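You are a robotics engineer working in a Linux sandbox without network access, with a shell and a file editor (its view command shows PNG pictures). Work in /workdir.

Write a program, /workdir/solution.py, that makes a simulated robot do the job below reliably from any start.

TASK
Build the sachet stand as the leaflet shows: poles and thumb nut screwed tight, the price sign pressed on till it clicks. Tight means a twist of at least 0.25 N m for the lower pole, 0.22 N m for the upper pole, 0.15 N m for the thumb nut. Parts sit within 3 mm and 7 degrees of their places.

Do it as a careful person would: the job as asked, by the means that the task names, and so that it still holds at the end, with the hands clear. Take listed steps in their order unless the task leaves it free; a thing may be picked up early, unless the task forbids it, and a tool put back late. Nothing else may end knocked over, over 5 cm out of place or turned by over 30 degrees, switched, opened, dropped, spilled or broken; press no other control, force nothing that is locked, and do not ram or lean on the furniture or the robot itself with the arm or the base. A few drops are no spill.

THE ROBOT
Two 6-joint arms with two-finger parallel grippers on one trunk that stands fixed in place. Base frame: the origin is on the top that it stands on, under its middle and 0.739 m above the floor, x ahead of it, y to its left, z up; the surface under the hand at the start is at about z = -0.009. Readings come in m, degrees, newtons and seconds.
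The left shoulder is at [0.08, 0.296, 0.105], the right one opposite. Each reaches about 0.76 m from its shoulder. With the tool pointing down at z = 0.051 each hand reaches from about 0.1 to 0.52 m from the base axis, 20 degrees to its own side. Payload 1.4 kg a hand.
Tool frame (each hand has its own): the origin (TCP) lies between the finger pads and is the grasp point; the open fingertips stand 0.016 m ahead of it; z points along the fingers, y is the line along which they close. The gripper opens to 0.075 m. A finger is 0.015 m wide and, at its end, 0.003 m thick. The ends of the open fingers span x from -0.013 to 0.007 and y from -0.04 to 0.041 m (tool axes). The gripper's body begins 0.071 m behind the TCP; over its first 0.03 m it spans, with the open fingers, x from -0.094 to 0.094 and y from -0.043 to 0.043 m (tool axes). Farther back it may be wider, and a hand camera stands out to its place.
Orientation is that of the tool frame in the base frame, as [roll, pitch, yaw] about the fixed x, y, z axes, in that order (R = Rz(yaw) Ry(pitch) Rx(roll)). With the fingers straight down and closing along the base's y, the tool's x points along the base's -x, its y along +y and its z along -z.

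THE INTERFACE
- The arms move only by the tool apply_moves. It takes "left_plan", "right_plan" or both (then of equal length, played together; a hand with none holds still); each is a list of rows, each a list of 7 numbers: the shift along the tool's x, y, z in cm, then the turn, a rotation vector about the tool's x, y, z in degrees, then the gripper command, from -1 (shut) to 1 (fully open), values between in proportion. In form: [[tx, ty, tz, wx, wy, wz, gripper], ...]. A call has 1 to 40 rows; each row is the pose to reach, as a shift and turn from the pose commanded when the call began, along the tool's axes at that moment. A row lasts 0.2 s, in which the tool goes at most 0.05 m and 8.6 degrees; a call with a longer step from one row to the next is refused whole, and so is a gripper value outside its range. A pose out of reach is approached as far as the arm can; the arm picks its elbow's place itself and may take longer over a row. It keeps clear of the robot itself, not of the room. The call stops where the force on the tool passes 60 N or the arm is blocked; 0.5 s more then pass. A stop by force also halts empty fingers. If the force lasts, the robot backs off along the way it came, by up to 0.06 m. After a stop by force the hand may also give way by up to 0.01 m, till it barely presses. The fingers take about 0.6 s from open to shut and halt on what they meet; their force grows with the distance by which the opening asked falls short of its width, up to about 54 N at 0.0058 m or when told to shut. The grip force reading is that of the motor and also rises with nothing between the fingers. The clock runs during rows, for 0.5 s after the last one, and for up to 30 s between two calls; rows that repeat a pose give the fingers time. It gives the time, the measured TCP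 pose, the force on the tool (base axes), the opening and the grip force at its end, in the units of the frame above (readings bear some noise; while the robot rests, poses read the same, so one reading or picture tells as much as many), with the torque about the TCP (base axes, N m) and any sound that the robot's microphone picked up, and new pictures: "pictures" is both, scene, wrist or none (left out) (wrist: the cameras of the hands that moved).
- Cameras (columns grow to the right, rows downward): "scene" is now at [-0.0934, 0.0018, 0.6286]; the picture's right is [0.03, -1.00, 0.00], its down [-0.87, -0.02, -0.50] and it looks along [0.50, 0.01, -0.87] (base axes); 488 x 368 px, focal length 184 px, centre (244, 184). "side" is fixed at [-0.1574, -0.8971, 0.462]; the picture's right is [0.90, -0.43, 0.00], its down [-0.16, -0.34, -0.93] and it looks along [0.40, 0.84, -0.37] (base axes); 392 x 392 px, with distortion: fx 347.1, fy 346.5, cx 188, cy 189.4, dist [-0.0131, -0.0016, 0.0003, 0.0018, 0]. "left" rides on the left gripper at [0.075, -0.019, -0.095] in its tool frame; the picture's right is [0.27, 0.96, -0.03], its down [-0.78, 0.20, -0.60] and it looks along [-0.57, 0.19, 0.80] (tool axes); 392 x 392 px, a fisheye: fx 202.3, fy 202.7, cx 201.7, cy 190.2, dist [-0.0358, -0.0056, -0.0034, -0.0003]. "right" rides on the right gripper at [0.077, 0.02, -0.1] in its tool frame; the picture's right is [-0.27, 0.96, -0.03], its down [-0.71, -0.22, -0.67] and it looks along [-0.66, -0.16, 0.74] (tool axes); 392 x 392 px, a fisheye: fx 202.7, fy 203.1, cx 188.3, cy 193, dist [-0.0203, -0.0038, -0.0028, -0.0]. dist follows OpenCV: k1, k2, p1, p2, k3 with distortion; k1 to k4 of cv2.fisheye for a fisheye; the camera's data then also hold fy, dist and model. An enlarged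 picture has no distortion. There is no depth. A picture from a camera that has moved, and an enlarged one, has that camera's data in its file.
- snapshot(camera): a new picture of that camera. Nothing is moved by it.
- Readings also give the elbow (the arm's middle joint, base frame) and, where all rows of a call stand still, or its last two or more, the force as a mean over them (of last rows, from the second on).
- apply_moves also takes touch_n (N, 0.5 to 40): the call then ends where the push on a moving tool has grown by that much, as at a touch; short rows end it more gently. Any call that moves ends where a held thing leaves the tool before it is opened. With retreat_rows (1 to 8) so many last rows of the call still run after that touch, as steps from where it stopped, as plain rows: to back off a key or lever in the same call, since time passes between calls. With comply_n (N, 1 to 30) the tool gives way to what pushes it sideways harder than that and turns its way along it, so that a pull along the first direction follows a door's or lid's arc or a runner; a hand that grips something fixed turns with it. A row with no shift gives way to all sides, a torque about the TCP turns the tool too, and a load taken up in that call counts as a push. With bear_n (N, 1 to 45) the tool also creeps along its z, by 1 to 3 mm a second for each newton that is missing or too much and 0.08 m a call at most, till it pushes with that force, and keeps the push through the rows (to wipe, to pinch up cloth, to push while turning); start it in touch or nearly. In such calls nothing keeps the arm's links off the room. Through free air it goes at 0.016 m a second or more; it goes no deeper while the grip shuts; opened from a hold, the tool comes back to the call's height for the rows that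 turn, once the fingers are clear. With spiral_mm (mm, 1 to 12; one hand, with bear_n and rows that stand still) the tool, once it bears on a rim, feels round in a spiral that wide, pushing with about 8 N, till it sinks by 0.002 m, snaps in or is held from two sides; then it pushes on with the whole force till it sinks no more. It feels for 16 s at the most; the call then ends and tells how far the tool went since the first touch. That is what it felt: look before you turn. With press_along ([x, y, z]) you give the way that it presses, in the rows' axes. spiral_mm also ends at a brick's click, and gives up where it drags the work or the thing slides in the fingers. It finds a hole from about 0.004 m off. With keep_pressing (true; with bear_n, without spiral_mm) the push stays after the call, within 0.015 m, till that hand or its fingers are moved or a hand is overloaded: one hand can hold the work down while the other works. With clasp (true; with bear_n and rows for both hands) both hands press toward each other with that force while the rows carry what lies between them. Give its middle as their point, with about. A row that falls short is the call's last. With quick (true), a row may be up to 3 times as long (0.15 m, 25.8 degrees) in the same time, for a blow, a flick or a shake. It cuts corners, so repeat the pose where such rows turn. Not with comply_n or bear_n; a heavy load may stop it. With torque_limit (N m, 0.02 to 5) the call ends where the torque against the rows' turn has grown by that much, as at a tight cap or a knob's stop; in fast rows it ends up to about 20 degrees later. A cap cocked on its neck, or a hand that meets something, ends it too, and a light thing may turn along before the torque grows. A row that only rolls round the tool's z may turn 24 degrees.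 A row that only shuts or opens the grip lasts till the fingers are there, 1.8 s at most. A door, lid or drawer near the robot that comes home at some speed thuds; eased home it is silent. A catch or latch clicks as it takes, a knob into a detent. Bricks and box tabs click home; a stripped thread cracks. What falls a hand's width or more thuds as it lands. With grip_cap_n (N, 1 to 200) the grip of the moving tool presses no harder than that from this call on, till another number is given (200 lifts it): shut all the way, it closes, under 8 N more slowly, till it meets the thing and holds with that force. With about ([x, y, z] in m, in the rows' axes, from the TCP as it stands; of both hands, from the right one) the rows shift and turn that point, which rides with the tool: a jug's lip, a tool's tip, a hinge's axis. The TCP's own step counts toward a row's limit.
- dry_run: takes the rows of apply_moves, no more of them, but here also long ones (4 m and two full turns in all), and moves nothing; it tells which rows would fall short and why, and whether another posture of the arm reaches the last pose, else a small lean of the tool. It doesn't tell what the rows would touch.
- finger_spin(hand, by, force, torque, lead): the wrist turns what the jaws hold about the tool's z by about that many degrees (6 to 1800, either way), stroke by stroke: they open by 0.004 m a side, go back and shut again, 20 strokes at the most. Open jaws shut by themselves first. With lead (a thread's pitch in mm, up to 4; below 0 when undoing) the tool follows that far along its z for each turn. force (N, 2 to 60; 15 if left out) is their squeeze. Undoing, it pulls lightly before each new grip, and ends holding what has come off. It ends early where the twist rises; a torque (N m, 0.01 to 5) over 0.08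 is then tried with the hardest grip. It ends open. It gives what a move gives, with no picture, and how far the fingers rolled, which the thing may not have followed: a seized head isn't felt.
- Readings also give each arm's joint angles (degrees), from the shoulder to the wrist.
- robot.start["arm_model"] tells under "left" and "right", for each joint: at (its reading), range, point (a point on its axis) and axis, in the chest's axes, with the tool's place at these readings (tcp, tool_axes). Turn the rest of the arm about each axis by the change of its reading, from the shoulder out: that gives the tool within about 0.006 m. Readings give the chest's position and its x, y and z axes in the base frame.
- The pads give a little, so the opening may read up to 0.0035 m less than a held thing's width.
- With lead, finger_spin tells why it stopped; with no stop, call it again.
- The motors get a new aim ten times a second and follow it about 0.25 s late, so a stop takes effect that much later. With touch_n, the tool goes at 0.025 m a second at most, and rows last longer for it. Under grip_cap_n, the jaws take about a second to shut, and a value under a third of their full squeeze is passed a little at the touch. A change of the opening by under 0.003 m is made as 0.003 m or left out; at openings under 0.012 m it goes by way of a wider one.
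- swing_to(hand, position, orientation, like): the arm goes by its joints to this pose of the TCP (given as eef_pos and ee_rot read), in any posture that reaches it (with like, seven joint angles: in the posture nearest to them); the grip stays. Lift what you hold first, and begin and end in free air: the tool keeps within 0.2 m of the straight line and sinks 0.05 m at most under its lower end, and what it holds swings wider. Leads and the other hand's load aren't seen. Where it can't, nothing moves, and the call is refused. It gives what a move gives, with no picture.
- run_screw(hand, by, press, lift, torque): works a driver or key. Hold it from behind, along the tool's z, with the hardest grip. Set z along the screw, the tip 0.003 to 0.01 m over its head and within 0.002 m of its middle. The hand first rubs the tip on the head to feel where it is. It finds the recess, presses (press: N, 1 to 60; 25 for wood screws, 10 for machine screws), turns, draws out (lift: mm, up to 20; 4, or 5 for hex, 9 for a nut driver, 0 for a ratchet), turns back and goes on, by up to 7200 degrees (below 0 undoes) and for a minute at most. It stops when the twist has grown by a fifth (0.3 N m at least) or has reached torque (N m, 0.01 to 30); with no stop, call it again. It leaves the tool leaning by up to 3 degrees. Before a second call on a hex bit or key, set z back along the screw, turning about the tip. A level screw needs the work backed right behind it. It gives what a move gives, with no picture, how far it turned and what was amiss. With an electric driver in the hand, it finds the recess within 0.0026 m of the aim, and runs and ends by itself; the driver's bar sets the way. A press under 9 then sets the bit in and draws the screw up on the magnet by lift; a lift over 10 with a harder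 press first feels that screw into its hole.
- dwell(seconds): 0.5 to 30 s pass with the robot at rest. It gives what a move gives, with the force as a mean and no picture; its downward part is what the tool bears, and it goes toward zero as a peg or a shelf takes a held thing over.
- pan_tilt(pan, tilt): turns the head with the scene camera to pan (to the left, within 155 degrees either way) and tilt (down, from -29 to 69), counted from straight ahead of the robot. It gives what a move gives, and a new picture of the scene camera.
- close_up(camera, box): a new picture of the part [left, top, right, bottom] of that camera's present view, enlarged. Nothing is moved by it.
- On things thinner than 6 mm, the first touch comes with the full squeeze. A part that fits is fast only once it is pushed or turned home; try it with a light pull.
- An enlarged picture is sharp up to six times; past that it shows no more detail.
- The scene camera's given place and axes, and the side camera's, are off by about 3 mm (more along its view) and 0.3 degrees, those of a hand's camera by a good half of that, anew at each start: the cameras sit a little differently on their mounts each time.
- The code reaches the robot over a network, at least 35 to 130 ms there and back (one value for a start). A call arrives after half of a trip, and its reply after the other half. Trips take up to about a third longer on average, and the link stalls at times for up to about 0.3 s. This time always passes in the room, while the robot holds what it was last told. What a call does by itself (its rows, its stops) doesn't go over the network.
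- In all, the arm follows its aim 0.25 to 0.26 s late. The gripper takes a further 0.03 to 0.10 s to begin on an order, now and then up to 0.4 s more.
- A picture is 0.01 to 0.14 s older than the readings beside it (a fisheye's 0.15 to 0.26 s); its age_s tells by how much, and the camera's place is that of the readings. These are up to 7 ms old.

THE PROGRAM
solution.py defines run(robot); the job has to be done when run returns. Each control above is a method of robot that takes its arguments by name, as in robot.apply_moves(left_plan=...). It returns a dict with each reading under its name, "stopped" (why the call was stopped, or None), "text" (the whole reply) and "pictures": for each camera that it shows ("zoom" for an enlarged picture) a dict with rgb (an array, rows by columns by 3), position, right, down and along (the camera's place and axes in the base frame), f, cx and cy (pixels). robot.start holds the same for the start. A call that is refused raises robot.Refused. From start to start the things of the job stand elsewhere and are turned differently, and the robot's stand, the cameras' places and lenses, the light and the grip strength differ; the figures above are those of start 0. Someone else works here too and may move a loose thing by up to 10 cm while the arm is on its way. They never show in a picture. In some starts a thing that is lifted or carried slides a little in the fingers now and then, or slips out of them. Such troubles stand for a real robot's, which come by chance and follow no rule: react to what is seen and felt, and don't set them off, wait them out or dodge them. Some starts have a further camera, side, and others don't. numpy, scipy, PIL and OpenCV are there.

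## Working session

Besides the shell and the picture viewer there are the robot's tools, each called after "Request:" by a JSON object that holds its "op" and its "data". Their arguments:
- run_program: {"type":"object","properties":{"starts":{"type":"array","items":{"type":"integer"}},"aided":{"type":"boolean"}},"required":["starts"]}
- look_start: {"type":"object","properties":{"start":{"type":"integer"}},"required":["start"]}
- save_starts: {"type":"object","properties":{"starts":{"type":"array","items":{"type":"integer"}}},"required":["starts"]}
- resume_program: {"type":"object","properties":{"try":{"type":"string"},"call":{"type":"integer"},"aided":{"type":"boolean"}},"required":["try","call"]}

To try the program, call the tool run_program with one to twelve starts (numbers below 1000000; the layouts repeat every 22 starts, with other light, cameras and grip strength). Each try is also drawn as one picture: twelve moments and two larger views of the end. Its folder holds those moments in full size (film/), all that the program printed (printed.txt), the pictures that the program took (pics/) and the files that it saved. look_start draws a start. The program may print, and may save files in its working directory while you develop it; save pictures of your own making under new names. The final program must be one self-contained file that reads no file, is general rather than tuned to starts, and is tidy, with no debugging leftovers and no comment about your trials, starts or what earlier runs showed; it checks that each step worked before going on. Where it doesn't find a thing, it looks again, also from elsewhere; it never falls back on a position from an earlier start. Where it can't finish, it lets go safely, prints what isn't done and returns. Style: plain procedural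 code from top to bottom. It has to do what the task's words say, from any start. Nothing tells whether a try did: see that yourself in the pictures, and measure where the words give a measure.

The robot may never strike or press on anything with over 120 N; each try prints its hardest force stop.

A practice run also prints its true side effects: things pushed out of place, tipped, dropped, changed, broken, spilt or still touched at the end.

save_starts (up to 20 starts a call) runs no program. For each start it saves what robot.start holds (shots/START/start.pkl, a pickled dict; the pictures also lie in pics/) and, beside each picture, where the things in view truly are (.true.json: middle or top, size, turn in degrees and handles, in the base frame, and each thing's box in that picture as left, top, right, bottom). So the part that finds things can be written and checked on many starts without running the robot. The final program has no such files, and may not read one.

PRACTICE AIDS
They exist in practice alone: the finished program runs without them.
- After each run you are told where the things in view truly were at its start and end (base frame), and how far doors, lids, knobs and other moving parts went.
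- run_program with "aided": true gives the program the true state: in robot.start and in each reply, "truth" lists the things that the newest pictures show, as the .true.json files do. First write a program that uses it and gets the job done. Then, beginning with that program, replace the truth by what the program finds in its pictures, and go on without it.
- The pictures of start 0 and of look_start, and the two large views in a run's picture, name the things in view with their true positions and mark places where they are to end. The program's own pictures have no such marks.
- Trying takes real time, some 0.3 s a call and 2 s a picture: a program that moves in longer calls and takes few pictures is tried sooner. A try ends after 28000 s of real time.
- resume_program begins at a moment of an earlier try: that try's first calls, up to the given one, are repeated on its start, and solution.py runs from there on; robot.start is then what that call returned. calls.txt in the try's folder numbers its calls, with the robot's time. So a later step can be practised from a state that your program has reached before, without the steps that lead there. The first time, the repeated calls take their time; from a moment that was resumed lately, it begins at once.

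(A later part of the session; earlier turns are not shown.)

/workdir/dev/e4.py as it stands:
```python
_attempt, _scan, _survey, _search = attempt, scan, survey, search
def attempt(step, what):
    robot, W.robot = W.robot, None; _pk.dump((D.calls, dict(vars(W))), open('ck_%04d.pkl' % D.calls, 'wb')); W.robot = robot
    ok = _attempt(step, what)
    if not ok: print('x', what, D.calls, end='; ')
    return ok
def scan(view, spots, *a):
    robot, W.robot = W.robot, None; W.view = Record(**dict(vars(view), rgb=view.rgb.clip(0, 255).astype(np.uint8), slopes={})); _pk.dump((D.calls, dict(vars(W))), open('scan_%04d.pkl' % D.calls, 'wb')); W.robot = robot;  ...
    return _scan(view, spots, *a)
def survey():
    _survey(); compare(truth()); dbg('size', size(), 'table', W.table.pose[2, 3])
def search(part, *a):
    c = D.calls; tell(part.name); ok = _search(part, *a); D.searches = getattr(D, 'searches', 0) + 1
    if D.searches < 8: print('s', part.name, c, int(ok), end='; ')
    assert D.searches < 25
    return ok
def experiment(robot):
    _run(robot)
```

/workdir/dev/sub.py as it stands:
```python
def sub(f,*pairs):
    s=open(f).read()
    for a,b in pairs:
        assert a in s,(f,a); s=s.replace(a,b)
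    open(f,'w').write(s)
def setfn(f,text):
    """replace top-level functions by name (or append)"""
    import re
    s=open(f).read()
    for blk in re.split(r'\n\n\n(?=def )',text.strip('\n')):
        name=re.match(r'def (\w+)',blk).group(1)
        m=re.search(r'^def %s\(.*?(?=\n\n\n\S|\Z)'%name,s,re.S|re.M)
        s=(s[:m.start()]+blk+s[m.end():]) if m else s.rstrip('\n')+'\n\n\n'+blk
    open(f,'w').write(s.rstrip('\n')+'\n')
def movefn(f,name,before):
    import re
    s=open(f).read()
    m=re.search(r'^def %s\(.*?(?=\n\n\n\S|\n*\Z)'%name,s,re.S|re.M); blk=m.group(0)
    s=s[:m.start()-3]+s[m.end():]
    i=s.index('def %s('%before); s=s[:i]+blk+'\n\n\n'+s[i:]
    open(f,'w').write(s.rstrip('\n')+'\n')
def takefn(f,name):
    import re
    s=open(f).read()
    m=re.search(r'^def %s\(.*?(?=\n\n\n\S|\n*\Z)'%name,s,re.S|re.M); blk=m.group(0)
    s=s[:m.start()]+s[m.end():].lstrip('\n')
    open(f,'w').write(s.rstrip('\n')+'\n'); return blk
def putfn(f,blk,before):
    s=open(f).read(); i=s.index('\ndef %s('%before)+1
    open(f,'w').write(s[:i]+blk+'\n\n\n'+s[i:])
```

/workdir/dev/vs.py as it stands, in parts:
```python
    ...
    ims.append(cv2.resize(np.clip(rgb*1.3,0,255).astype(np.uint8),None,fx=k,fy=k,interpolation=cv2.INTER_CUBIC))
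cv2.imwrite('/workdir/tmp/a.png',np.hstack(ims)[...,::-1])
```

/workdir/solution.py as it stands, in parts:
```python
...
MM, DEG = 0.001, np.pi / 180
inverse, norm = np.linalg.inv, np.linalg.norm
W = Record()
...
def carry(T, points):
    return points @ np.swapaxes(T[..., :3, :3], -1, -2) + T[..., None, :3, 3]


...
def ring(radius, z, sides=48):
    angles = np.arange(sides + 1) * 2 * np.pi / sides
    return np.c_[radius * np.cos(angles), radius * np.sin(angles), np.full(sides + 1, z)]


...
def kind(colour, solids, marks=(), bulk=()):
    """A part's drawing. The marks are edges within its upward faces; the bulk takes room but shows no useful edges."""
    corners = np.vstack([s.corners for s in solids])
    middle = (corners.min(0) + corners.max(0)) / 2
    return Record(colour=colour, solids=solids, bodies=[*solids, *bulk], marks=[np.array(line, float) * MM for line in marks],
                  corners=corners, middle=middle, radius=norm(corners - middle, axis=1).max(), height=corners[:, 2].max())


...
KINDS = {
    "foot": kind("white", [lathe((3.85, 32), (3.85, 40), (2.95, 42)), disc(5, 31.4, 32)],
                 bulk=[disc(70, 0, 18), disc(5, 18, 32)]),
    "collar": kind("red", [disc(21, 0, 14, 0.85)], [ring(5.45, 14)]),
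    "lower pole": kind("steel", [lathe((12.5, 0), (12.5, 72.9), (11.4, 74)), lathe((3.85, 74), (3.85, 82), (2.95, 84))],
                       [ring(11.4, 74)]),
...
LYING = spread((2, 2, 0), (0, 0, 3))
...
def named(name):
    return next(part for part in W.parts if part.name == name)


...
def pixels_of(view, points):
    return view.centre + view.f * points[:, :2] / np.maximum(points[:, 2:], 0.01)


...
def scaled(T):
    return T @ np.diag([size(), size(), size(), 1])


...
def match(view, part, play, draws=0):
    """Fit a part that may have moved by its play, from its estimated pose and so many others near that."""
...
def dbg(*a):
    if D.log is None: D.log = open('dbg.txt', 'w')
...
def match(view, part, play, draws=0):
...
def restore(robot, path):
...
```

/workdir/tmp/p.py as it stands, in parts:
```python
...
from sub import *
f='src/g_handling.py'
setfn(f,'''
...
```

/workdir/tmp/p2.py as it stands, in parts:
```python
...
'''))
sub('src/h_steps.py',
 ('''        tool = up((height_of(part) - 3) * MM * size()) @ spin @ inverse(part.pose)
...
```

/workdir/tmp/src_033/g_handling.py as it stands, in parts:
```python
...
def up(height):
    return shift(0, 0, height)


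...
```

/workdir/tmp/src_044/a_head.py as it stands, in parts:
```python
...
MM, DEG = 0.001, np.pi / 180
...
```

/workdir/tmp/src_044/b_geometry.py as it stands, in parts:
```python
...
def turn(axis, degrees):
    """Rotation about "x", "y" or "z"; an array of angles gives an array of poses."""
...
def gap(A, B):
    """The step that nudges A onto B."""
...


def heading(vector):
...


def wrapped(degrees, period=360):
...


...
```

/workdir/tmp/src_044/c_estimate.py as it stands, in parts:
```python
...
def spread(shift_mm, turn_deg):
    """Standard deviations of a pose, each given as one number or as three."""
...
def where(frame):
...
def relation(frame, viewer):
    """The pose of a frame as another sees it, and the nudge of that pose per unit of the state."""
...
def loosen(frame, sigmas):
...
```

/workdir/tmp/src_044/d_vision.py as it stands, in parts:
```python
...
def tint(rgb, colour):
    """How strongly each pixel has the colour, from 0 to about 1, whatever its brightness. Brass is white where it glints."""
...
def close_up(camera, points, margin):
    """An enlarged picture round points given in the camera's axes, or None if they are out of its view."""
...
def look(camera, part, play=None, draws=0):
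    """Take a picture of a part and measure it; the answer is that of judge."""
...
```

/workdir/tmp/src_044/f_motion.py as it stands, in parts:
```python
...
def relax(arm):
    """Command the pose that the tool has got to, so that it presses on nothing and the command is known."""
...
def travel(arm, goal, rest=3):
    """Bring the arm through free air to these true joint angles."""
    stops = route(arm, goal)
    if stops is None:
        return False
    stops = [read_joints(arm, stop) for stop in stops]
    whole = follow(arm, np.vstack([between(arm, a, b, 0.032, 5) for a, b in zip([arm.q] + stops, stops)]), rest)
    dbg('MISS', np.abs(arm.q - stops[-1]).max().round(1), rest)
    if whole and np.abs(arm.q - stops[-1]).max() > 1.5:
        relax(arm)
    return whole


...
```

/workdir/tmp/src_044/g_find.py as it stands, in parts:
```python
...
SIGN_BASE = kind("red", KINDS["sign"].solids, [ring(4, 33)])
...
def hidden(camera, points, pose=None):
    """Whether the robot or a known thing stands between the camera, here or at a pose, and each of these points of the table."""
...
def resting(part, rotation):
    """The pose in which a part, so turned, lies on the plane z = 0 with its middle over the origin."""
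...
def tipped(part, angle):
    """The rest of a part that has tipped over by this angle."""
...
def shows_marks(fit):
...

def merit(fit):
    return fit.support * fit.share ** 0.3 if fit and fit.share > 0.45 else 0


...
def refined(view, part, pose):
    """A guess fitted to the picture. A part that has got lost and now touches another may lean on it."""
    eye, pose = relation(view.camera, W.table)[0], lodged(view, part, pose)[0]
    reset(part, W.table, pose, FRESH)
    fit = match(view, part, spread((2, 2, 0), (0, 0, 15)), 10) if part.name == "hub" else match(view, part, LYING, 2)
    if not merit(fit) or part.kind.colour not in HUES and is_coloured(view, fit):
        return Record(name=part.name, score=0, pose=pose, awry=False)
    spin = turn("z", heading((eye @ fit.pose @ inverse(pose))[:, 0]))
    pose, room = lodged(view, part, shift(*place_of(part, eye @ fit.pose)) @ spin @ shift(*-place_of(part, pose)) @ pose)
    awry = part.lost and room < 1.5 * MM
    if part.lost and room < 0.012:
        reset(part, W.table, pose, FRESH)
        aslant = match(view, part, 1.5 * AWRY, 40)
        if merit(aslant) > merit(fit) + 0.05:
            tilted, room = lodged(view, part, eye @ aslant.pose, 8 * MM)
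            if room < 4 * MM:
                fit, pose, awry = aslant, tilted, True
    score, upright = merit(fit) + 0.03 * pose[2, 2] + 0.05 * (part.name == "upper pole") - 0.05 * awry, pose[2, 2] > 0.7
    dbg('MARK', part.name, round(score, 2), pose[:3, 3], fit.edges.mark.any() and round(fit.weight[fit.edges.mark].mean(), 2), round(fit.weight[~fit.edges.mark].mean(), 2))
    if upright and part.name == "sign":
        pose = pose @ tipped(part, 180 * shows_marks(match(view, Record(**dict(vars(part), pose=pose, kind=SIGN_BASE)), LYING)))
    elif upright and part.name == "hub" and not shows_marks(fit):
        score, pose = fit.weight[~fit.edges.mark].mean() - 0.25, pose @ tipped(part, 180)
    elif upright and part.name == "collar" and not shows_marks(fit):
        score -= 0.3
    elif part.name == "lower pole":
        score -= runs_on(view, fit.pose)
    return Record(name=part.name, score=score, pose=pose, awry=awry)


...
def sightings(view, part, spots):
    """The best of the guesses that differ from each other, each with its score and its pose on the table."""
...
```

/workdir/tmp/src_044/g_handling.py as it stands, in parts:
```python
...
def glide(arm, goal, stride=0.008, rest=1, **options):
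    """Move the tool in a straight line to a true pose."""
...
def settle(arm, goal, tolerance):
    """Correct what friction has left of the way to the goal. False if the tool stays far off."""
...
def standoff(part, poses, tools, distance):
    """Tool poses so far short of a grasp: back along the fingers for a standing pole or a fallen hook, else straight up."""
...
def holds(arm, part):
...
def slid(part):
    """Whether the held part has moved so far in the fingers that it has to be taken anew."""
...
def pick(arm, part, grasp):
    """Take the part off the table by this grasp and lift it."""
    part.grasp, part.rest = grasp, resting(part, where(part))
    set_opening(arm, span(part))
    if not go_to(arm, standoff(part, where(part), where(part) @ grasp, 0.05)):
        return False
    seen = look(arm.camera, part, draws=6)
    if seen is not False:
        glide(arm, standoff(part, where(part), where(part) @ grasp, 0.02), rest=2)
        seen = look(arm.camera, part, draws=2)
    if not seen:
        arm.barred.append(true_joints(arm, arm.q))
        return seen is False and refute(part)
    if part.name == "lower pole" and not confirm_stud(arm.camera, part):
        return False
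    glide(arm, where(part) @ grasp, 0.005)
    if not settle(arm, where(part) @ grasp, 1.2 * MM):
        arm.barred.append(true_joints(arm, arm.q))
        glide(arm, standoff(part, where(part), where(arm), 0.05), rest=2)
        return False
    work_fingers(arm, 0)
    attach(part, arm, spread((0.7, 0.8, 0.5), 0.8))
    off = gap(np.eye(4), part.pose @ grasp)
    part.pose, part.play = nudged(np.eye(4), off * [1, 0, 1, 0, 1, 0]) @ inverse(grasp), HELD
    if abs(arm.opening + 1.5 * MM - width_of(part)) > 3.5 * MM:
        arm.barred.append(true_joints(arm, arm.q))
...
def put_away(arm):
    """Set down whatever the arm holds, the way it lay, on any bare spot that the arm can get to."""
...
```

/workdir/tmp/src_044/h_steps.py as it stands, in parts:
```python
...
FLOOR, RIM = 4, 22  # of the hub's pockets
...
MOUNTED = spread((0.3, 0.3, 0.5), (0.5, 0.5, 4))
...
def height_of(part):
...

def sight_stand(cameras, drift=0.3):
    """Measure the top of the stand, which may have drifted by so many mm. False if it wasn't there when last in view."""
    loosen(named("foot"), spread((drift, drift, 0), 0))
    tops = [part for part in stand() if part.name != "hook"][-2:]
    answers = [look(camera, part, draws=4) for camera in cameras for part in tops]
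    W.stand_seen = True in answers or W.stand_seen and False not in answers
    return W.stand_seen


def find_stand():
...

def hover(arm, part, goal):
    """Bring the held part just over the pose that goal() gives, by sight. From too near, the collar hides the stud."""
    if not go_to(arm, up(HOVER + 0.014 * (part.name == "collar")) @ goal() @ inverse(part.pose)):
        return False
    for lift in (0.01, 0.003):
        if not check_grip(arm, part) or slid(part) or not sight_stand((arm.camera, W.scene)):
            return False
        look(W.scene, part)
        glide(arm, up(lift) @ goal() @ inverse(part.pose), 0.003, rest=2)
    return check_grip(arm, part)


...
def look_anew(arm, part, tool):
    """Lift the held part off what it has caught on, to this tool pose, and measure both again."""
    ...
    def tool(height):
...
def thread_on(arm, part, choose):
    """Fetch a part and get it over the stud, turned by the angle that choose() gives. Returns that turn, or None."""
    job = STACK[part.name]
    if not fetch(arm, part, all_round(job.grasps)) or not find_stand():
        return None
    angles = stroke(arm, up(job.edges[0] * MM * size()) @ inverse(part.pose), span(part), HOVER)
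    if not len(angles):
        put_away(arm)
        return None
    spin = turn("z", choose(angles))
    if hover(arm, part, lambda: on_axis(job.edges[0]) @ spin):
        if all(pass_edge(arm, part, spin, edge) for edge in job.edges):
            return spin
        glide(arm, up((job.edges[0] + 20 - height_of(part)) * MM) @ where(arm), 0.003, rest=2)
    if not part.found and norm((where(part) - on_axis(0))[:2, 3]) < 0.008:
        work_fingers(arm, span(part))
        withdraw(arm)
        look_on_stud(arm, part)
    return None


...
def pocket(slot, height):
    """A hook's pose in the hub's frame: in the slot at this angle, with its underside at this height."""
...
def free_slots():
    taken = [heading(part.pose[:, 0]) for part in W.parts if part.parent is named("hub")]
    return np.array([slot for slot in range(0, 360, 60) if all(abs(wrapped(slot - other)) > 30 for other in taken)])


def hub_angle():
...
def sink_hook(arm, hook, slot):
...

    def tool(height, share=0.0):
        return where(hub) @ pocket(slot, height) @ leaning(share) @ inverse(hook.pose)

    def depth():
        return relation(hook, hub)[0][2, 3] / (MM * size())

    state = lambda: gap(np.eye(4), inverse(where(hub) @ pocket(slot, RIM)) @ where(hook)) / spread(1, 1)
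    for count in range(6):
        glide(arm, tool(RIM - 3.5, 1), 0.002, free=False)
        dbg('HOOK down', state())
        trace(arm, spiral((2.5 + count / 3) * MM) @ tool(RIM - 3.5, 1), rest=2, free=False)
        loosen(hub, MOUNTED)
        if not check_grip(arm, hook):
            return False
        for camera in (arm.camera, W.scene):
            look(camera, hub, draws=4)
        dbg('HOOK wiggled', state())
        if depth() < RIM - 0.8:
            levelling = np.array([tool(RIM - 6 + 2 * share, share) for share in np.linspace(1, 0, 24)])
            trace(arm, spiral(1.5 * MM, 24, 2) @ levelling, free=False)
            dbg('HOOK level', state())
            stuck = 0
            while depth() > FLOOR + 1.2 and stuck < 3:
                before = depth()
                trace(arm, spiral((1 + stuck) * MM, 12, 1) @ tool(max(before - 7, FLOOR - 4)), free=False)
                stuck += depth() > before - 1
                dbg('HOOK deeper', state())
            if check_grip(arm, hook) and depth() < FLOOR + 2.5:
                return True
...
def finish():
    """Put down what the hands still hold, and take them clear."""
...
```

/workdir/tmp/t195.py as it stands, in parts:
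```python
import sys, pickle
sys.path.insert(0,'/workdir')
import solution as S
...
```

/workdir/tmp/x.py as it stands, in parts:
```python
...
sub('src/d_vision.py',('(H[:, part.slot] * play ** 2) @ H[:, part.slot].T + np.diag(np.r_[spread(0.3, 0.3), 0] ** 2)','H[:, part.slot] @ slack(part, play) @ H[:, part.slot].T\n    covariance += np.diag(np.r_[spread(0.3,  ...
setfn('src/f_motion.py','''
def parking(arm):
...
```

```bash
cd /workdir && sed -n '1,12p' src/g_find.py; cat > tmp/tsign.py <<'E'
import sys, pickle, glob, os
sys.path.insert(0,'/workdir'); os.chdir('/workdir/tmp')
import solution as S
from solution import *
S.dbg=lambda *a: None
S.match=S._match
import subprocess
files=[]
for f in glob.glob('/workdir/runs/0[2-4]*/dbg.txt'):
    for l in open(f):
        if 'OPTION sign' in l and l.strip().endswith('True'):
            p=os.path.dirname(f)+'/scan_%04d.pkl'%int(l[1:l.index(']')])
            if os.path.exists(p) and int(l[1:l.index(']')])>20: files.append((p,l.strip()))
print(len(files))
for p,l in files: print(p[14:],l[l.index('sign'):])
E
python tmp/tsign.py | cut -c1-120
```

```text
# ---------------------------------------------------------------- finding

CELL = 0.0025
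PLAN = np.stack(np.meshgrid(np.arange(-0.06, 0.72, CELL), np.arange(-0.78, 0.84, CELL), 0, indexing="ij"), -1)[:, :, 0]
FOOT_PLATE = kind("steel", [disc(69.5, 17.5, 18)])
SIGN_BASE = kind("red", KINDS["sign"].solids, [ring(4, 33)])
SURE = {"steel": 0.5, "white": 0.5, "blue": 0.48}
FRESH, AWRY = spread((3, 3, 0.2), (0.1, 0.1, 8)), spread(4, (10, 10, 8))


86
044_start156/scan_0090.pkl sign 0.88 [0.16 0.38 0.  ] -10 [0. 0. 1.] False True
044_start156/scan_1199.pkl sign 0.84 [0.16 0.38 0.  ] -12 [0. 0. 1.] False True
044_start156/scan_1224.pkl sign 0.67 [ 0.12 -0.08  0.02] -38 [-1.  0.  0.] False True
044_start156/scan_1226.pkl sign 0.54 [ 0.15 -0.1   0.02] 140 [-1.  0.  0.] False True
044_start156/scan_1259.pkl sign 0.75 [ 0.17 -0.03  0.03] -162 [-0.  0. -1.] False True
044_start156/scan_1261.pkl sign 0.74 [ 0.17 -0.03  0.  ] 12 [0. 0. 1.] False True
032_start39/scan_0931.pkl sign 0.88 [0.27 0.18 0.  ] -1 [0. 0. 1.] False True
032_start39/scan_0933.pkl sign 0.86 [0.27 0.18 0.  ] 13 [0. 0. 1.] False True
032_start41/scan_0982.pkl sign 0.77 [0.4  0.29 0.  ] 13 [0. 0. 1.] False True
023_start68/scan_0079.pkl sign 0.74 [ 0.15  0.39 -0.  ] 0 [0. 0. 1.] False True
023_start68/scan_1078.pkl sign 0.68 [0.15 0.38 0.  ] -12 [0. 0. 1.] False True
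027_start88/scan_0073.pkl sign 0.68 [ 0.18 -0.35  0.  ] 16 [0. 0. 1.] False True
027_start88/scan_0398.pkl sign 0.69 [ 0.18 -0.35  0.  ] 14 [0. 0. 1.] False True
027_start88/scan_0400.pkl sign 0.81 [ 0.18 -0.35  0.  ] 14 [0. 0. 1.] False True
029_start17/scan_0975.pkl sign 0.72 [0.17 0.3  0.  ] -13 [0. 0. 1.] False True
029_start17/scan_0977.pkl sign 0.8 [0.17 0.3  0.  ] 2 [0. 0. 1.] False True
029_start17/scan_1002.pkl sign 0.72 [0.17 0.3  0.  ] -13 [0. 0. 1.] False True
029_start17/scan_1005.pkl sign 0.82 [0.17 0.31 0.  ] 1 [0. 0. 1.] False True
023_start66/scan_0074.pkl sign 0.67 [ 0.17 -0.35  0.  ] 1 [0. 0. 1.] False True
023_start66/scan_1086.pkl sign 0.82 [ 0.23 -0.35  0.  ] 13 [0. 0. 1.] False True
023_start66/scan_1088.pkl sign 0.79 [ 0.23 -0.35  0.  ] 10 [0. 0. 1.] False True
023_start66/scan_1114.pkl sign 0.75 [ 0.28 -0.32  0.02] -171 [-1.  0.  0.] False True
023_start66/scan_1116.pkl sign 0.71 [ 0.28 -0.32  0.02] -170 [-1.  0.  0.] False True
023_start66/scan_1168.pkl sign 0.86 [ 0.28 -0.    0.  ] -1 [0. 0. 1.] False True
023_start66/scan_1170.pkl sign 0.75 [ 0.28 -0.    0.  ] -14 [0. 0. 1.] False True
022_start52/scan_1144.pkl sign 0.72 [0.28 0.36 0.  ] -15 [0. 0. 1.] False True
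022_start52/scan_1146.pkl sign 0.73 [0.28 0.36 0.  ] -11 [0. 0. 1.] False True
032_start110/scan_0069.pkl sign 0.67 [ 0.17 -0.35  0.  ] -3 [0. 0. 1.] False True
033_start112/scan_0101.pkl sign 0.87 [0.16 0.38 0.  ] 13 [0. 0. 1.] False True
033_start112/scan_1181.pkl sign 0.79 [0.16 0.39 0.  ] 2 [0. 0. 1.] False True
033_start112/scan_1209.pkl sign 0.78 [0.16 0.33 0.  ] -1 [0. 0. 1.] False True
033_start112/scan_1219.pkl sign 0.76 [0.16 0.33 0.  ] 16 [0. 0. 1.] False True
043_start156/scan_0140.pkl sign 0.65 [0.16 0.38 0.  ] -14 [0. 0. 1.] False True
026_start94/scan_1285.pkl sign 0.75 [0.49 0.14 0.  ] -1 [0. 0. 1.] False True
026_start94/scan_1287.pkl sign 0.75 [0.49 0.14 0.  ] -1 [0. 0. 1.] False True
036_start138/scan_1033.pkl sign 0.82 [0.33 0.2  0.  ] -13 [0. 0. 1.] False True
036_start138/scan_1035.pkl sign 0.83 [0.34 0.2  0.  ] 0 [0. 0. 1.] False True
044_start178/scan_0090.pkl sign 0.92 [0.16 0.38 0.  ] 13 [0. 0. 1.] False True
044_start178/scan_1010.pkl sign 0.83 [ 0.16  0.38 -0.  ] -13 [0. 0. 1.] False True
022_start44/scan_0071.pkl sign 0.69 [ 0.17 -0.35  0.  ] 21 [0. 0. 1.] False True
022_start44/scan_0983.pkl sign 0.68 [ 0.17 -0.35  0.  ] 16 [0. 0. 1.] False True
022_start44/scan_0985.pkl sign 0.83 [ 0.17 -0.35  0.  ] -8 [0. 0. 1.] False True
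022_start44/scan_1005.pkl sign 0.68 [ 0.17 -0.35  0.  ] 15 [0. 0. 1.] False True
022_start44/scan_1007.pkl sign 0.75 [ 0.17 -0.35  0.  ] 2 [0. 0. 1.] False True
022_start44/scan_1042.pkl sign 0.7 [ 0.17 -0.35  0.  ] 17 [0. 0. 1.] False True
022_start44/scan_1044.pkl sign 0.76 [ 0.17 -0.35  0.  ] 3 [0. 0. 1.] False True
022_start44/scan_1063.pkl sign 0.82 [ 0.18 -0.35  0.  ] -10 [0. 0. 1.] False True
022_start44/scan_1065.pkl sign 0.71 [ 0.18 -0.36  0.  ] -8 [0. 0. 1.] False True
029_start19/scan_1324.pkl sign 0.71 [ 0.4  -0.22  0.02] 169 [-1.  0.  0.] False True
029_start19/scan_1326.pkl sign 0.79 [ 0.4  -0.23  0.02] 168 [-1.  0.  0.] False True
029_start19/scan_1358.pkl sign 0.72 [ 0.18 -0.08  0.  ] -3 [0. 0. 1.] False True
029_start19/scan_1360.pkl sign 0.72 [ 0.18 -0.07  0.  ] -2 [0. 0. 1.] False True
022_start55/scan_1178.pkl sign 0.83 [ 0.32 -0.24  0.  ] 17 [0. 0. 1.] False True
044_start70012/scan_0966.pkl sign 0.86 [ 0.26  0.27 -0.  ] 11 [0. 0. 1.] False True
044_start70012/scan_0968.pkl sign 0.92 [0.26 0.27 0.  ] 14 [0. 0. 1.] False True
022_start54/scan_1147.pkl sign 0.76 [0.5 0.3 0. ] -9 [0. 0. 1.] False True
022_start54/scan_1182.pkl sign 0.78 [ 0.23 -0.08  0.  ] -16 [0. 0. 1.] False True
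022_start54/scan_1185.pkl sign 0.76 [ 0.23 -0.08  0.  ] -2 [0. 0. 1.] False True
022_start46/scan_0080.pkl sign 0.8 [0.17 0.39 0.  ] 0 [0. 0. 1.] False True
022_start46/scan_1256.pkl sign 0.85 [0.17 0.39 0.  ] -3 [0. 0. 1.] False True
022_start46/scan_1286.pkl sign 0.7 [0.19 0.4  0.  ] 0 [0. 0. 1.] False True
022_start46/scan_1289.pkl sign 0.77 [0.19 0.4  0.  ] -2 [0. 0. 1.] False True
027_start90/scan_0080.pkl sign 0.66 [0.17 0.38 0.  ] -10 [0. 0. 1.] False True
027_start90/scan_0396.pkl sign 0.88 [0.16 0.38 0.  ] -14 [0. 0. 1.] False True
036_start134/scan_0090.pkl sign 0.68 [0.16 0.39 0.  ] 2 [0. 0. 1.] False True
036_start134/scan_1037.pkl sign 0.81 [0.16 0.39 0.  ] 2 [0. 0. 1.] False True
026_start88/scan_0074.pkl sign 0.67 [ 0.18 -0.35  0.  ] 17 [0. 0. 1.] False True
026_start88/scan_1148.pkl sign 0.87 [ 0.23 -0.38  0.  ] 4 [0. 0. 1.] False True
026_start88/scan_1150.pkl sign 0.95 [ 0.24 -0.38  0.  ] 0 [0. 0. 1.] False True
020_start24/scan_0080.pkl sign 0.87 [0.17 0.38 0.  ] 11 [0. 0. 1.] False True
024_start66/scan_0075.pkl sign 0.68 [ 0.17 -0.35  0.  ] -9 [0. 0. 1.] False True
025_start66/scan_0075.pkl sign 0.66 [ 0.17 -0.35  0.  ] -10 [0. 0. 1.] False True
028_start97/scan_0453.pkl sign 0.81 [ 0.29 -0.27  0.  ] -14 [0. 0. 1.] False True
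028_start97/scan_0455.pkl sign 0.79 [ 0.29 -0.27  0.  ] -1 [0. 0. 1.] False True
028_start88/scan_0074.pkl sign 0.68 [ 0.18 -0.35  0.  ] -3 [0. 0. 1.] False True
028_start88/scan_0361.pkl sign 0.67 [ 0.18 -0.35  0.  ] -7 [0. 0. 1.] False True
028_start88/scan_0363.pkl sign 0.88 [ 0.18 -0.35  0.  ] 15 [0. 0. 1.] False True
032_start36/scan_1060.pkl sign 0.84 [0.32 0.26 0.  ] 4 [0. 0. 1.] False True
032_start36/scan_1062.pkl sign 0.76 [0.32 0.26 0.  ] 11 [0. 0. 1.] False True
034_start132/scan_0069.pkl sign 0.64 [ 0.18 -0.35  0.  ] 0 [0. 0. 1.] False True
028_start90/scan_0090.pkl sign 0.97 [0.17 0.38 0.  ] -15 [0. 0. 1.] False True
028_start90/scan_0405.pkl sign 0.8 [0.16 0.38 0.  ] -12 [0. 0. 1.] False True
026_start90/scan_0080.pkl sign 0.68 [0.17 0.38 0.  ] -1 [0. 0. 1.] False True
026_start90/scan_1128.pkl sign 0.82 [0.16 0.38 0.  ] 3 [0. 0. 1.] False True
026_start90/scan_1153.pkl sign 0.8 [ 0.23 -0.09  0.  ] -12 [0. 0. 1.] False True
026_start90/scan_1156.pkl sign 0.77 [ 0.23 -0.09 -0.  ] -2 [0. 0. 1.] False True
```

```bash
cd /workdir && cat > tmp/ed.py <<'E'
import sys; sys.path.insert(0,'dev')
from sub import *
sub('src/g_find.py',
('''SIGN_BASE = kind("red", KINDS["sign"].solids, [ring(4, 33)])\n''',''),
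('''    if upright and part.name == "sign":
        pose = pose @ tipped(part, 180 * shows_marks(match(view, Record(**dict(vars(part), pose=pose, kind=SIGN_BASE)), LYING)))
''','''    if part.name == "sign" and wrong_end(view, fit.pose):
        pose = pose @ tipped(part, 180)
'''),
('''def merit(fit):''','''def wrong_end(view, seen_at):
    """Whether the sign lies the other way round than in this pose in the camera's axes: only its base has a dark hole."""
    slant = seen_at[:3, 2] @ carry(seen_at, KINDS["sign"].middle[None])[0] / norm(seen_at[:3, 3])
    face = np.array([(x, y, 33 * (slant < 0)) for x in range(-12, 13) for y in range(-12, 13)]) * MM
    pixels = pixels_of(view, carry(scaled(seen_at), face)).reshape(25, 25, 2).astype(np.float32)
    level = cv2.blur(cv2.remap(view.rgb, pixels, None, cv2.INTER_LINEAR).mean(2), (3, 3))
    hole = level[6:19, 6:19].min() < 0.8 * np.percentile([level[::24], level.T[::24]], 20)
    dbg('HOLE', round(slant, 2), round(level[6:19, 6:19].min() / np.percentile([level[::24], level.T[::24]], 20), 2))
    return abs(slant) > 0.35 and hole != (slant > 0)


def merit(fit):'''))
E
python tmp/ed.py && ./build.sh dev/e4.py && cat > tmp/tsign.py <<'E'
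import sys, pickle, glob, os
sys.path.insert(0,'/workdir'); os.chdir('/workdir/tmp')
import solution as S
from solution import *
L=[]
S.dbg=lambda *a: L.append(a)
S.match=S._match
files=[]
for f in sorted(glob.glob('/workdir/runs/0[2-4]*/dbg.txt')):
    for l in open(f):
        if 'OPTION sign' in l and l.strip().endswith('True'):
            p=os.path.dirname(f)+'/scan_%04d.pkl'%int(l[1:l.index(']')])
            if os.path.exists(p) and int(l[1:l.index(']')])>20: files.append((p,l.strip()))
def one(a):
    p,l=a
    try:
        restore(None,p); view=W.view; view.rgb=view.rgb.astype(np.float32); sign=named('sign')
        spot=np.array([float(x) for x in l.split('[')[2].split(']')[0].split()])*[1,1,0]
        best=(0,None)
        for o in sightings(view,sign,spot[None]):
            if o.score>best[0] and norm(o.pose[:2,3]-spot[:2])<0.05: best=(o.score,[a for a in L if a[0]=='HOLE'][-1][1:],round(o.pose[2,2]))
        return p[14:].replace('_start','_').replace('/scan','')[:-4], round(best[0],2), *best[1:]
    except Exception as e: return p[14:30], 'ERR', repr(e)[:40]
import multiprocessing as mp
R=mp.Pool(4).map(one,files)
ok=[r for r in R if r[1]!='ERR' and r[2]]
print(len(R),len(ok))
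print('upright ratios',sorted(float('%.2f'%r[2][1]) for r in ok if r[3]==1))
for r in ok:
    if r[3]!=1: print(r)
print([r for r in R if r[1]=='ERR'][:3])
E
OMP_NUM_THREADS=1 python tmp/tsign.py
```

```text
2408 solution.py
86 85
upright ratios [0.96, 0.96, 0.96, 0.97, 0.97, 0.97, 0.97, 0.98, 0.98, 0.98, 0.98, 0.98, 0.99, 0.99, 0.99, 0.99, 0.99, 0.99, 0.99, 0.99, 0.99, 0.99, 0.99, 0.99, 0.99, 0.99, 0.99, 0.99, 0.99, 0.99, 1.0, 1.0, 1.0, 1.0, 1.0, 1.0, 1.0, 1.0, 1.0, 1.0, 1.0, 1.0, 1.0, 1.0, 1.0, 1.0, 1.0, 1.0, 1.0, 1.0, 1.0, 1.0, 1.0, 1.01, 1.01, 1.01, 1.01, 1.01, 1.01, 1.01, 1.01, 1.01, 1.01, 1.01, 1.01, 1.02, 1.02, 1.02, 1.02, 1.02, 1.03, 1.03, 1.03, 1.03, 1.06, 1.07, 1.07]
('023_66_1114', np.float64(0.76), (np.float64(-0.39), np.float32(1.02)), 0)
('023_66_1116', np.float64(0.72), (np.float64(-0.28), np.float32(1.01)), 0)
('029_19_1324', np.float64(0.71), (np.float64(-0.63), np.float32(1.02)), 0)
('029_19_1326', np.float64(0.79), (np.float64(-0.2), np.float32(1.01)), 0)
('044_156_1224', np.float64(0.69), (np.float64(0.37), np.float32(0.22)), 0)
('044_156_1226', np.float64(0.54), (np.float64(0.36), np.float32(1.02)), 0)
('044_156_1259', np.float64(0.75), (np.float64(-0.9), np.float32(0.06)), -1)
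('044_156_1261', np.float64(0.74), (np.float64(-0.87), np.float32(0.1)), -1)
[]
```

```bash
cd /workdir && cat runs/0[34]*/dbg.txt | grep MISS | awk '{v=int($3); h[v]++} END {for (k in h) printf "%s:%s ", k, h[k]}'; echo; cat > tmp/ed.py <<'E'
import sys; sys.path.insert(0,'dev')
from sub import *
sub('src/g_find.py',
('''.min() < 0.8 * np.percentile''','''.min() < 0.7 * np.percentile'''),
('''abs(slant) > 0.35''','''abs(slant) > 0.3'''))
sub('src/f_motion.py',
('''    dbg('MISS', np.abs(arm.q - stops[-1]).max().round(1), rest)
    if whole and np.abs(arm.q - stops[-1]).max() > 1.5:
        relax(arm)
    return whole
''','''    short = np.abs(arm.q - stops[-1]).max()
    dbg('MISS', short.round(1), rest)
    if whole and short > 1.5:
        relax(arm)
    return whole and (short < 3 or norm(W.reply[arm.name + "_contact_force"]) < 6 and short < 6)
'''))
sub('src/g_handling.py',
('''        glide(arm, standoff(part, where(part), where(part) @ grasp, 0.02), rest=2)
        seen = look(arm.camera, part, draws=2)
''','''        nearer = glide(arm, standoff(part, where(part), where(part) @ grasp, 0.02), rest=2)
        seen = look(arm.camera, part, draws=2) if nearer else None
'''),
('''    glide(arm, where(part) @ grasp, 0.005)
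    if not settle(arm, where(part) @ grasp, 1.2 * MM):
''','''    if not glide(arm, where(part) @ grasp, 0.005) or not settle(arm, where(part) @ grasp, 1.2 * MM):
'''))
sub('src/h_steps.py',
('''def sight_stand(cameras, drift=0.3):''','''def taken_slots():
    return [heading(part.pose[:, 0]) for part in W.parts if part.parent is named("hub")]


def sight_hooks():
    """See by its hooks how the hub is turned: a light knock may spin it, and its slots all look alike."""
    hub, angles = named("hub"), np.arange(0, 360, 2)
    back = np.linspace((20, 0, RIM + 1), (80, 0, RIM + 1), 11) * MM
    backs = carry(scaled(relation(hub, W.table)[0]) @ turn("z", angles), back).reshape(-1, 3)
    points = carry(relation(W.table, W.scene)[0], backs)
    view = taken_slots() and close_up(W.scene, points, 0.005)
    if view:
        yellow = cv2.remap(tint(view.rgb, "yellow"), np.float32([pixels_of(view, points)]), None, cv2.INTER_LINEAR) > 0.35
        evidence = ((yellow - 0.5) * ~hidden(W.scene, backs)).reshape(len(angles), -1).mean(1)
        score = sum(np.roll(evidence, -round(slot / 2)) for slot in taken_slots())
        dbg('SPIN', len(taken_slots()), round(score[0], 2), round(score.max(), 2), angles[score.argmax()])
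        if score.max() > score[0] + 0.3:
            hub.pose = hub.pose @ turn("z", angles[score.argmax()])
            loosen(hub, spread(0, (0, 0, 8)))
            look(W.scene, hub, draws=12)


def sight_stand(cameras, drift=0.3):'''),
('''    W.stand_seen = True in answers or W.stand_seen and False not in answers
''','''    W.stand_seen = True in answers or W.stand_seen and False not in answers
    if W.stand_seen and cameras[-1] is W.scene:
        sight_hooks()
'''),
('''    taken = [heading(part.pose[:, 0]) for part in W.parts if part.parent is named("hub")]
    return np.array([slot for slot in range(0, 360, 60) if all(abs(wrapped(slot - other)) > 30 for other in taken)])
''','''    return np.array([slot for slot in range(0, 360, 60) if all(abs(wrapped(slot - other)) > 30 for other in taken_slots())])
'''),
('''def hover(arm, part, goal):''','''def in_line(part, pose):
    """Whether the part is turned about as in this pose."""
    return norm(gap(where(part), pose)[3:]) < 25 * DEG


def hover(arm, part, goal):'''),
('''not sight_stand((arm.camera, W.scene)):
            return False
        look(W.scene, part)
        glide(arm, up(lift)''','''not sight_stand((arm.camera, W.scene)) or not in_line(part, goal()):
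            return False
        look(W.scene, part)
        glide(arm, up(lift)'''),
('''    for count in range(6):
        glide(arm, tool(RIM - 3.5, 1), 0.002, free=False)''','''    def spun():
        return not in_line(hook, where(hub) @ pocket(slot, RIM))

    for count in range(6):
        glide(arm, tool(RIM - 3.5, 1), 0.002, free=False)'''),
('''        dbg('HOOK wiggled', state())
''','''        dbg('HOOK wiggled', state())
        sight_hooks()
        if spun():
            break
'''),
('''        loosen(hub, MOUNTED)
        if not holds(arm, hook) or not look_anew(arm, hook, tool(RIM + 5, depth() > RIM - 2)) or slid(hook):
''','''        loosen(hub, MOUNTED * [1, 1, 1, 1, 1, 3])
        if not holds(arm, hook) or not look_anew(arm, hook, tool(RIM + 5, depth() > RIM - 2)) or slid(hook) or spun():
'''),
('''        glide(arm, up((job.edges[0] + 20 - height_of(part)) * MM) @ where(arm), 0.003, rest=2)
''','''        glide(arm, up((job.edges[0] + 20 - height_of(part)) * MM) @ where(arm), 0.003, rest=2)
        put_away(arm)
        part.sure = False
'''))
E
python tmp/ed.py && ./build.sh dev/e4.py; grep -n "state = lambda" -B3 -A4 src/h_steps.py | cut -c1-100; sed -n '/^def confirm_pole/,/^def examine/p' src/g_find.py | head -16; grep -c 'EDGE.* 7 \[' runs/0[34]*/dbg.txt | grep -v ':0'
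```

```text
0:4464 1:725 2:44 3:3 4:1 5:1 7:1 10:1 23:1 37:1 42:1 49:1 51:1 53:1 60:1 62:1 82:1 110:1 
2444 solution.py
436-    def depth():
437-        return relation(hook, hub)[0][2, 3] / (MM * size())
438-
439:    state = lambda: gap(np.eye(4), inverse(where(hub) @ pocket(slot, RIM)) @ where(hook)) / spre
440-    def spun():
441-        return not in_line(hook, where(hub) @ pocket(slot, RIM))
442-
443-    for count in range(6):
def confirm_pole(view, part):
    """Whether a near picture bears out a supposed pole. It also tells at which end the stud is."""
    fit, flip = match(view, part, 2 * FRESH, 12), up(74 * MM * size()) @ turn("y", 180)
    lead = fit and stud_length(view, fit.pose) - stud_length(view, fit.pose @ flip)
    dbg('STUD', lead)
    if not fit or fit.support + 0.025 * min(abs(lead), 6) < 0.55 - 0.07 * times_refuted(part.pose, part.name):
        return False
    loosen(part, 2 * FRESH)
    absorb(*measurement(view.camera, part, fit))
    if part.name == "lower pole" and lead < 0:
        turn_round(view, part)
    return True


def confirm_stud(camera, part):
    """Check from close by that the lower pole's near end looks more like the stud than its other end; else swap them."""
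runs/032_start36/dbg.txt:1
runs/034_start59/dbg.txt:1
runs/036_start81/dbg.txt:6
runs/044_start156/dbg.txt:6
```

```bash
cd /workdir && cat > tmp/ed.py <<'E'
import sys; sys.path.insert(0,'dev')
from sub import *
sub('src/g_find.py',
('''wrong_end(view, fit.pose):
        pose = pose @ tipped(part, 180)''','''wrong_end(view, fit.pose):
        pose = pose @ resting(part, turn("x", 180))'''))
E
python tmp/ed.py; cat > dev/e8.py <<'E'
def experiment(robot):
    restore(robot, '/workdir/runs/044_start195/ck_0557.pkl')
    hub = named('hub')
    def trial():
        h0 = hub_angle()
        for a in (20, 60, -60, 115, 170, -30):
            hub.pose = hub.pose @ turn('z', a)
            sight_stand([W.scene])
            print(a, round(wrapped(hub_angle() - h0)), end=' | ')
    trial()
    _hover = hover
    def hov(*a):
        ok = _hover(*a); trial(); return ok
    globals()['hover'] = hov
    print(attempt(hang, 2))
    trial()
E
./build.sh dev/e4.py dev/e8.py
```

```text
2460 solution.py
```

Request:
{"op": "resume_program", "data": {"try": "044_start195", "call": 557}}

```text
start 195: the program ran to its end; ended at 1086 s after 120 calls; force stops 0; side effects: none; picture: runs/045_start195/film.png
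truly, at the start (base frame, m): stand foot middle [0.36, 0.056, 0.012], turned -115.0 degrees; collar middle [0.087, -0.09, -0.002], turned 2.0 degrees; slotted hub middle [0.136, 0.066, 0.002], turned 100.0 degrees; hook arm middle [0.173, 0.187, 0.004], turned 15.0 degrees; hook arm middle [0.141, 0.341, 0.004], turned -95.0 degrees; hook arm middle [0.384, 0.461, 0.004], turned 111.0 degrees; hook arm middle [0.238, 0.269, 0.004], turned -14.0 degrees; hook arm middle [0.333, -0.197, 0.004], turned 100.0 degrees; hook arm middle [0.49, 0.262, 0.004], turned 92.0 degrees; hub cover middle [0.214, -0.21, -0.005], turned -16.0 degrees; lower pole middle [0.45, 0.297, 0.003], turned 99.0 degrees; upper pole middle [0.396, -0.094, 0.053], turned -63.0 degrees; thumb nut middle [0.447, 0.136, -0.003], turned -111.0 degrees; price sign middle [0.402, 0.288, 0.007], turned 102.0 degrees; rosette middle [0.361, -0.294, -0.001], turned -99.0 degrees; rosette middle [0.423, -0.253, -0.001], turned -91.0 degrees
truly, at the end (base frame, m): stand foot middle [0.354, 0.063, 0.012], turned -164.0 degrees; collar middle [0.354, 0.063, 0.016], turned -79.0 degrees; slotted hub middle [0.354, 0.063, 0.179], turned -19.0 degrees; hook arm middle [0.173, 0.187, 0.004], turned 15.0 degrees; hook arm middle [0.141, 0.341, 0.004], turned -95.0 degrees; hook arm middle [0.305, 0.08, 0.182], turned 161.0 degrees; hook arm middle [0.238, 0.269, 0.004], turned -14.0 degrees; hook arm middle [0.333, -0.197, 0.004], turned 100.0 degrees; hook arm middle [0.315, 0.03, 0.182], turned -139.0 degrees; hub cover middle [0.214, -0.21, -0.005], turned -16.0 degrees; lower pole middle [0.354, 0.063, 0.064], turned -101.0 degrees; upper pole middle [0.354, 0.063, 0.157], turned 112.0 degrees;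 thumb nut middle [0.447, 0.136, -0.003], turned -111.0 degrees; price sign middle [0.402, 0.288, 0.007], turned 102.0 degrees; plug-in bulb middle [0.288, -0.341, 0.0], turned -148.0 degrees; plug-in bulb middle [0.24, -0.298, 0.0], turned -78.0 degrees
20 0 | 60 0 | -60 -60 | 115 0 | 170 179 | -30 0 | 20 0 | 60 0 | -60 0 | 115 0 | 170 0 | -30 0 | True
20 20 | 60 80 | -60 20 | 115 0 | 170 1 | -30 -29 | calls 677 real s 1403
```

```bash
cd /workdir && ./dv 045_start195 557 575 'SPIN|hub|pole' 60 | tr '\n' ';'; echo; ./dv 045_start195 575 680 'SPIN' 60 | tr '\n' ';'; ./dv 045_start195 663 680 'SPIN|hub|pole' 60 | tr '\n' ';'
```

```text
[558] fit scene hub sup .44 sh .30 sur 4 mm [.2 .2 .2] deg [;[559] SPIN 1 -.14 .18 340;[560] fit scene hub sup .72 sh .31 sur 1 mm [.1 -0. 0.] deg ;[561] fit scene hub sup .70 sh .28 sur 1 mm [.1 -0. 0.] deg ;[562] SPIN 1 -.5 .18 300;[563] fit scene hub sup .71 sh .31 sur 1 mm [0. -0. 0.] deg ;[564] fit scene hub sup .73 sh .31 sur 1 mm [0. -0. 0.] deg ;[565] SPIN 1 .0 .18 60;[566] fit scene hub sup .71 sh .28 sur 25 mm [.1 .3 -1.2] de;[567] SPIN 1 -.5 .18 300;[568] fit scene hub sup .73 sh .31 sur 1 mm [.1 0. .1] deg [;[569] fit scene hub sup .64 sh .30 sur 68 mm [.1 .3 -1.2] de;[570] SPIN 1 .0 .18 180;[571] fit scene hub sup .48 sh .29 sur 23 mm [.1 -.4 1.8] de;[572] SPIN 1 -.36 .18 204;[573] fit scene hub sup .72 sh .32 sur 1 mm [.1 0. .2] deg [;
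[607] SPIN 1 .5 .5 0;[613] SPIN 1 .5 .5 0;[620] SPIN 1 .5 .5 0;[626] SPIN 1 -.41 .5 340;[630] SPIN 1 -.5 .5 300;[634] SPIN 1 -.41 .5 60;[638] SPIN 1 -.41 .5 240;[642] SPIN 1 -.5 .5 180;[646] SPIN 1 -.5 .5 28;[653] SPIN 1 .5 .5 0;[665] SPIN 2 .68 .68 0;[672] SPIN 2 -.32 .73 224;[675] SPIN 2 .0 .68 180;[663] fit left hub sup .68 sh .53 sur 11 mm [.3 1.1 .4] deg ;[664] fit scene hub sup .63 sh .26 sur 1 mm [-.3 -.2 .2] deg;[665] SPIN 2 .68 .68 0;[668] fit scene hub sup .38 sh .25 sur 7 mm [-.2 -.1 0.] deg;[669] fit scene hub sup .38 sh .26 sur 1 mm [-.2 -.2 0.] deg;[670] fit scene hub sup .36 sh .25 sur 7 mm [-.3 -.2 0.] deg;[671] fit scene hub sup .40 sh .28 sur 1 mm [-.1 -.1 .1] deg;[672] SPIN 2 -.32 .73 224;[673] fit scene hub sup .62 sh .26 sur 1 mm [-.2 -.3 1.1] de;[674] fit scene hub sup .57 sh .29 sur 59 mm [-0. .2 -1.2] d;[675] SPIN 2 .0 .68 180;[676] fit scene hub sup .62 sh .27 sur 1 mm [-0. 0. .1] deg ;[677] fit scene hub sup .35 sh .27 sur 3 mm [-.1 .2 .1] deg ;
```

```bash
cd /workdir && cat > tmp/ed.py <<'E'
import sys; sys.path.insert(0,'dev')
from sub import *
sub('src/h_steps.py',
('''score[0] + 0.3:''','''score[0] + 0.15:'''),
('''            loosen(hub, spread(0, (0, 0, 8)))
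            look(W.scene, hub, draws=12)
''','''            loosen(hub, spread(0, (0, 0, 5)))
'''),
('''    if W.stand_seen and cameras[-1] is W.scene:
        sight_hooks()
''',''),
('''    loosen(named("foot"), spread((drift, drift, 0), 0))
''','''    loosen(named("foot"), spread((drift, drift, 0), 0))
    if cameras[-1] is W.scene:
        sight_hooks()
'''),
('''        sight_hooks()
        if spun():''','''        if spun():'''),
('''        for camera in (arm.camera, W.scene):
            look(camera, hub, draws=4)''','''        sight_hooks()
        for camera in (arm.camera, W.scene):
            look(camera, hub, draws=4)'''))
E
python tmp/ed.py; cat > dev/e8.py <<'E'
def experiment(robot):
    restore(robot, '/workdir/runs/044_start156/ck_1320.pkl')
    print(any(attempt(press_on, 'sign') for _ in range(4)))
    finish()
E
./build.sh dev/e4.py dev/e8.py
```

```text
2447 solution.py
```

Request:
{"op": "resume_program", "data": {"try": "044_start156", "call": 1320}}

```text
start 156: the program ran to its end; ended at 2470 s after 260 calls; force stops 0; side effects: none; picture: runs/046_start156/film.png
truly, at the start (base frame, m): stand foot middle [0.371, 0.047, 0.012], turned -172.0 degrees; collar middle [0.151, 0.058, -0.002], turned 178.0 degrees; slotted hub middle [0.162, -0.141, 0.002], turned 58.0 degrees; hook arm middle [0.354, 0.425, 0.004], turned -123.0 degrees; hook arm middle [0.456, 0.203, 0.004], turned -83.0 degrees; hook arm middle [0.186, 0.465, 0.004], turned 78.0 degrees; hook arm middle [0.088, 0.146, 0.004], turned -147.0 degrees; hook arm middle [0.481, 0.333, 0.004], turned 88.0 degrees; hook arm middle [0.234, 0.256, 0.004], turned 121.0 degrees; hub cover middle [0.348, -0.164, -0.005], turned -125.0 degrees;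 lower pole middle [0.298, 0.254, 0.004], turned 91.0 degrees; upper pole middle [0.446, -0.1, 0.055], turned -101.0 degrees; thumb nut middle [0.368, 0.271, -0.003], turned 95.0 degrees; price sign middle [0.165, 0.384, 0.008], turned 168.0 degrees; rosette middle [0.329, -0.27, -0.001], turned -77.0 degrees; rosette middle [0.418, -0.366, -0.001], turned -63.0 degrees
truly, at the end (base frame, m): stand foot middle [0.371, 0.047, 0.012], turned -177.0 degrees; collar middle [0.371, 0.047, 0.016], turned -158.0 degrees; slotted hub middle [0.371, 0.047, 0.184], turned 60.0 degrees; hook arm middle [0.345, 0.093, 0.19], turned 120.0 degrees; hook arm middle [0.398, 0.001, 0.19], turned -60.0 degrees; hook arm middle [0.318, 0.047, 0.19], turned -180.0 degrees; hook arm middle [0.398, 0.093, 0.19], turned 60.0 degrees; hook arm middle [0.425, 0.047, 0.19], turned 0.0 degrees; hook arm middle [0.345, 0.001, 0.19], turned -120.0 degrees; hub cover middle [0.371, 0.047, 0.199], turned -89.0 degrees; lower pole middle [0.371, 0.047, 0.066], turned 50.0 degrees; upper pole middle [0.371, 0.047, 0.162], turned 164.0 degrees; thumb nut middle [0.371, 0.047, 0.21], turned -120.0 degrees; price sign middle [0.371, 0.047, 0.234], turned 36.0 degrees; plug-in bulb middle [0.299, -0.354, -0.001], turned -67.0 degrees; plug-in bulb middle [0.261, -0.303, -0.001], turned -84.0 degrees
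x sign 1387; s sign 1422 1; s sign 1477 1; s sign 1511 1; True
calls 1580 real s 3014
```

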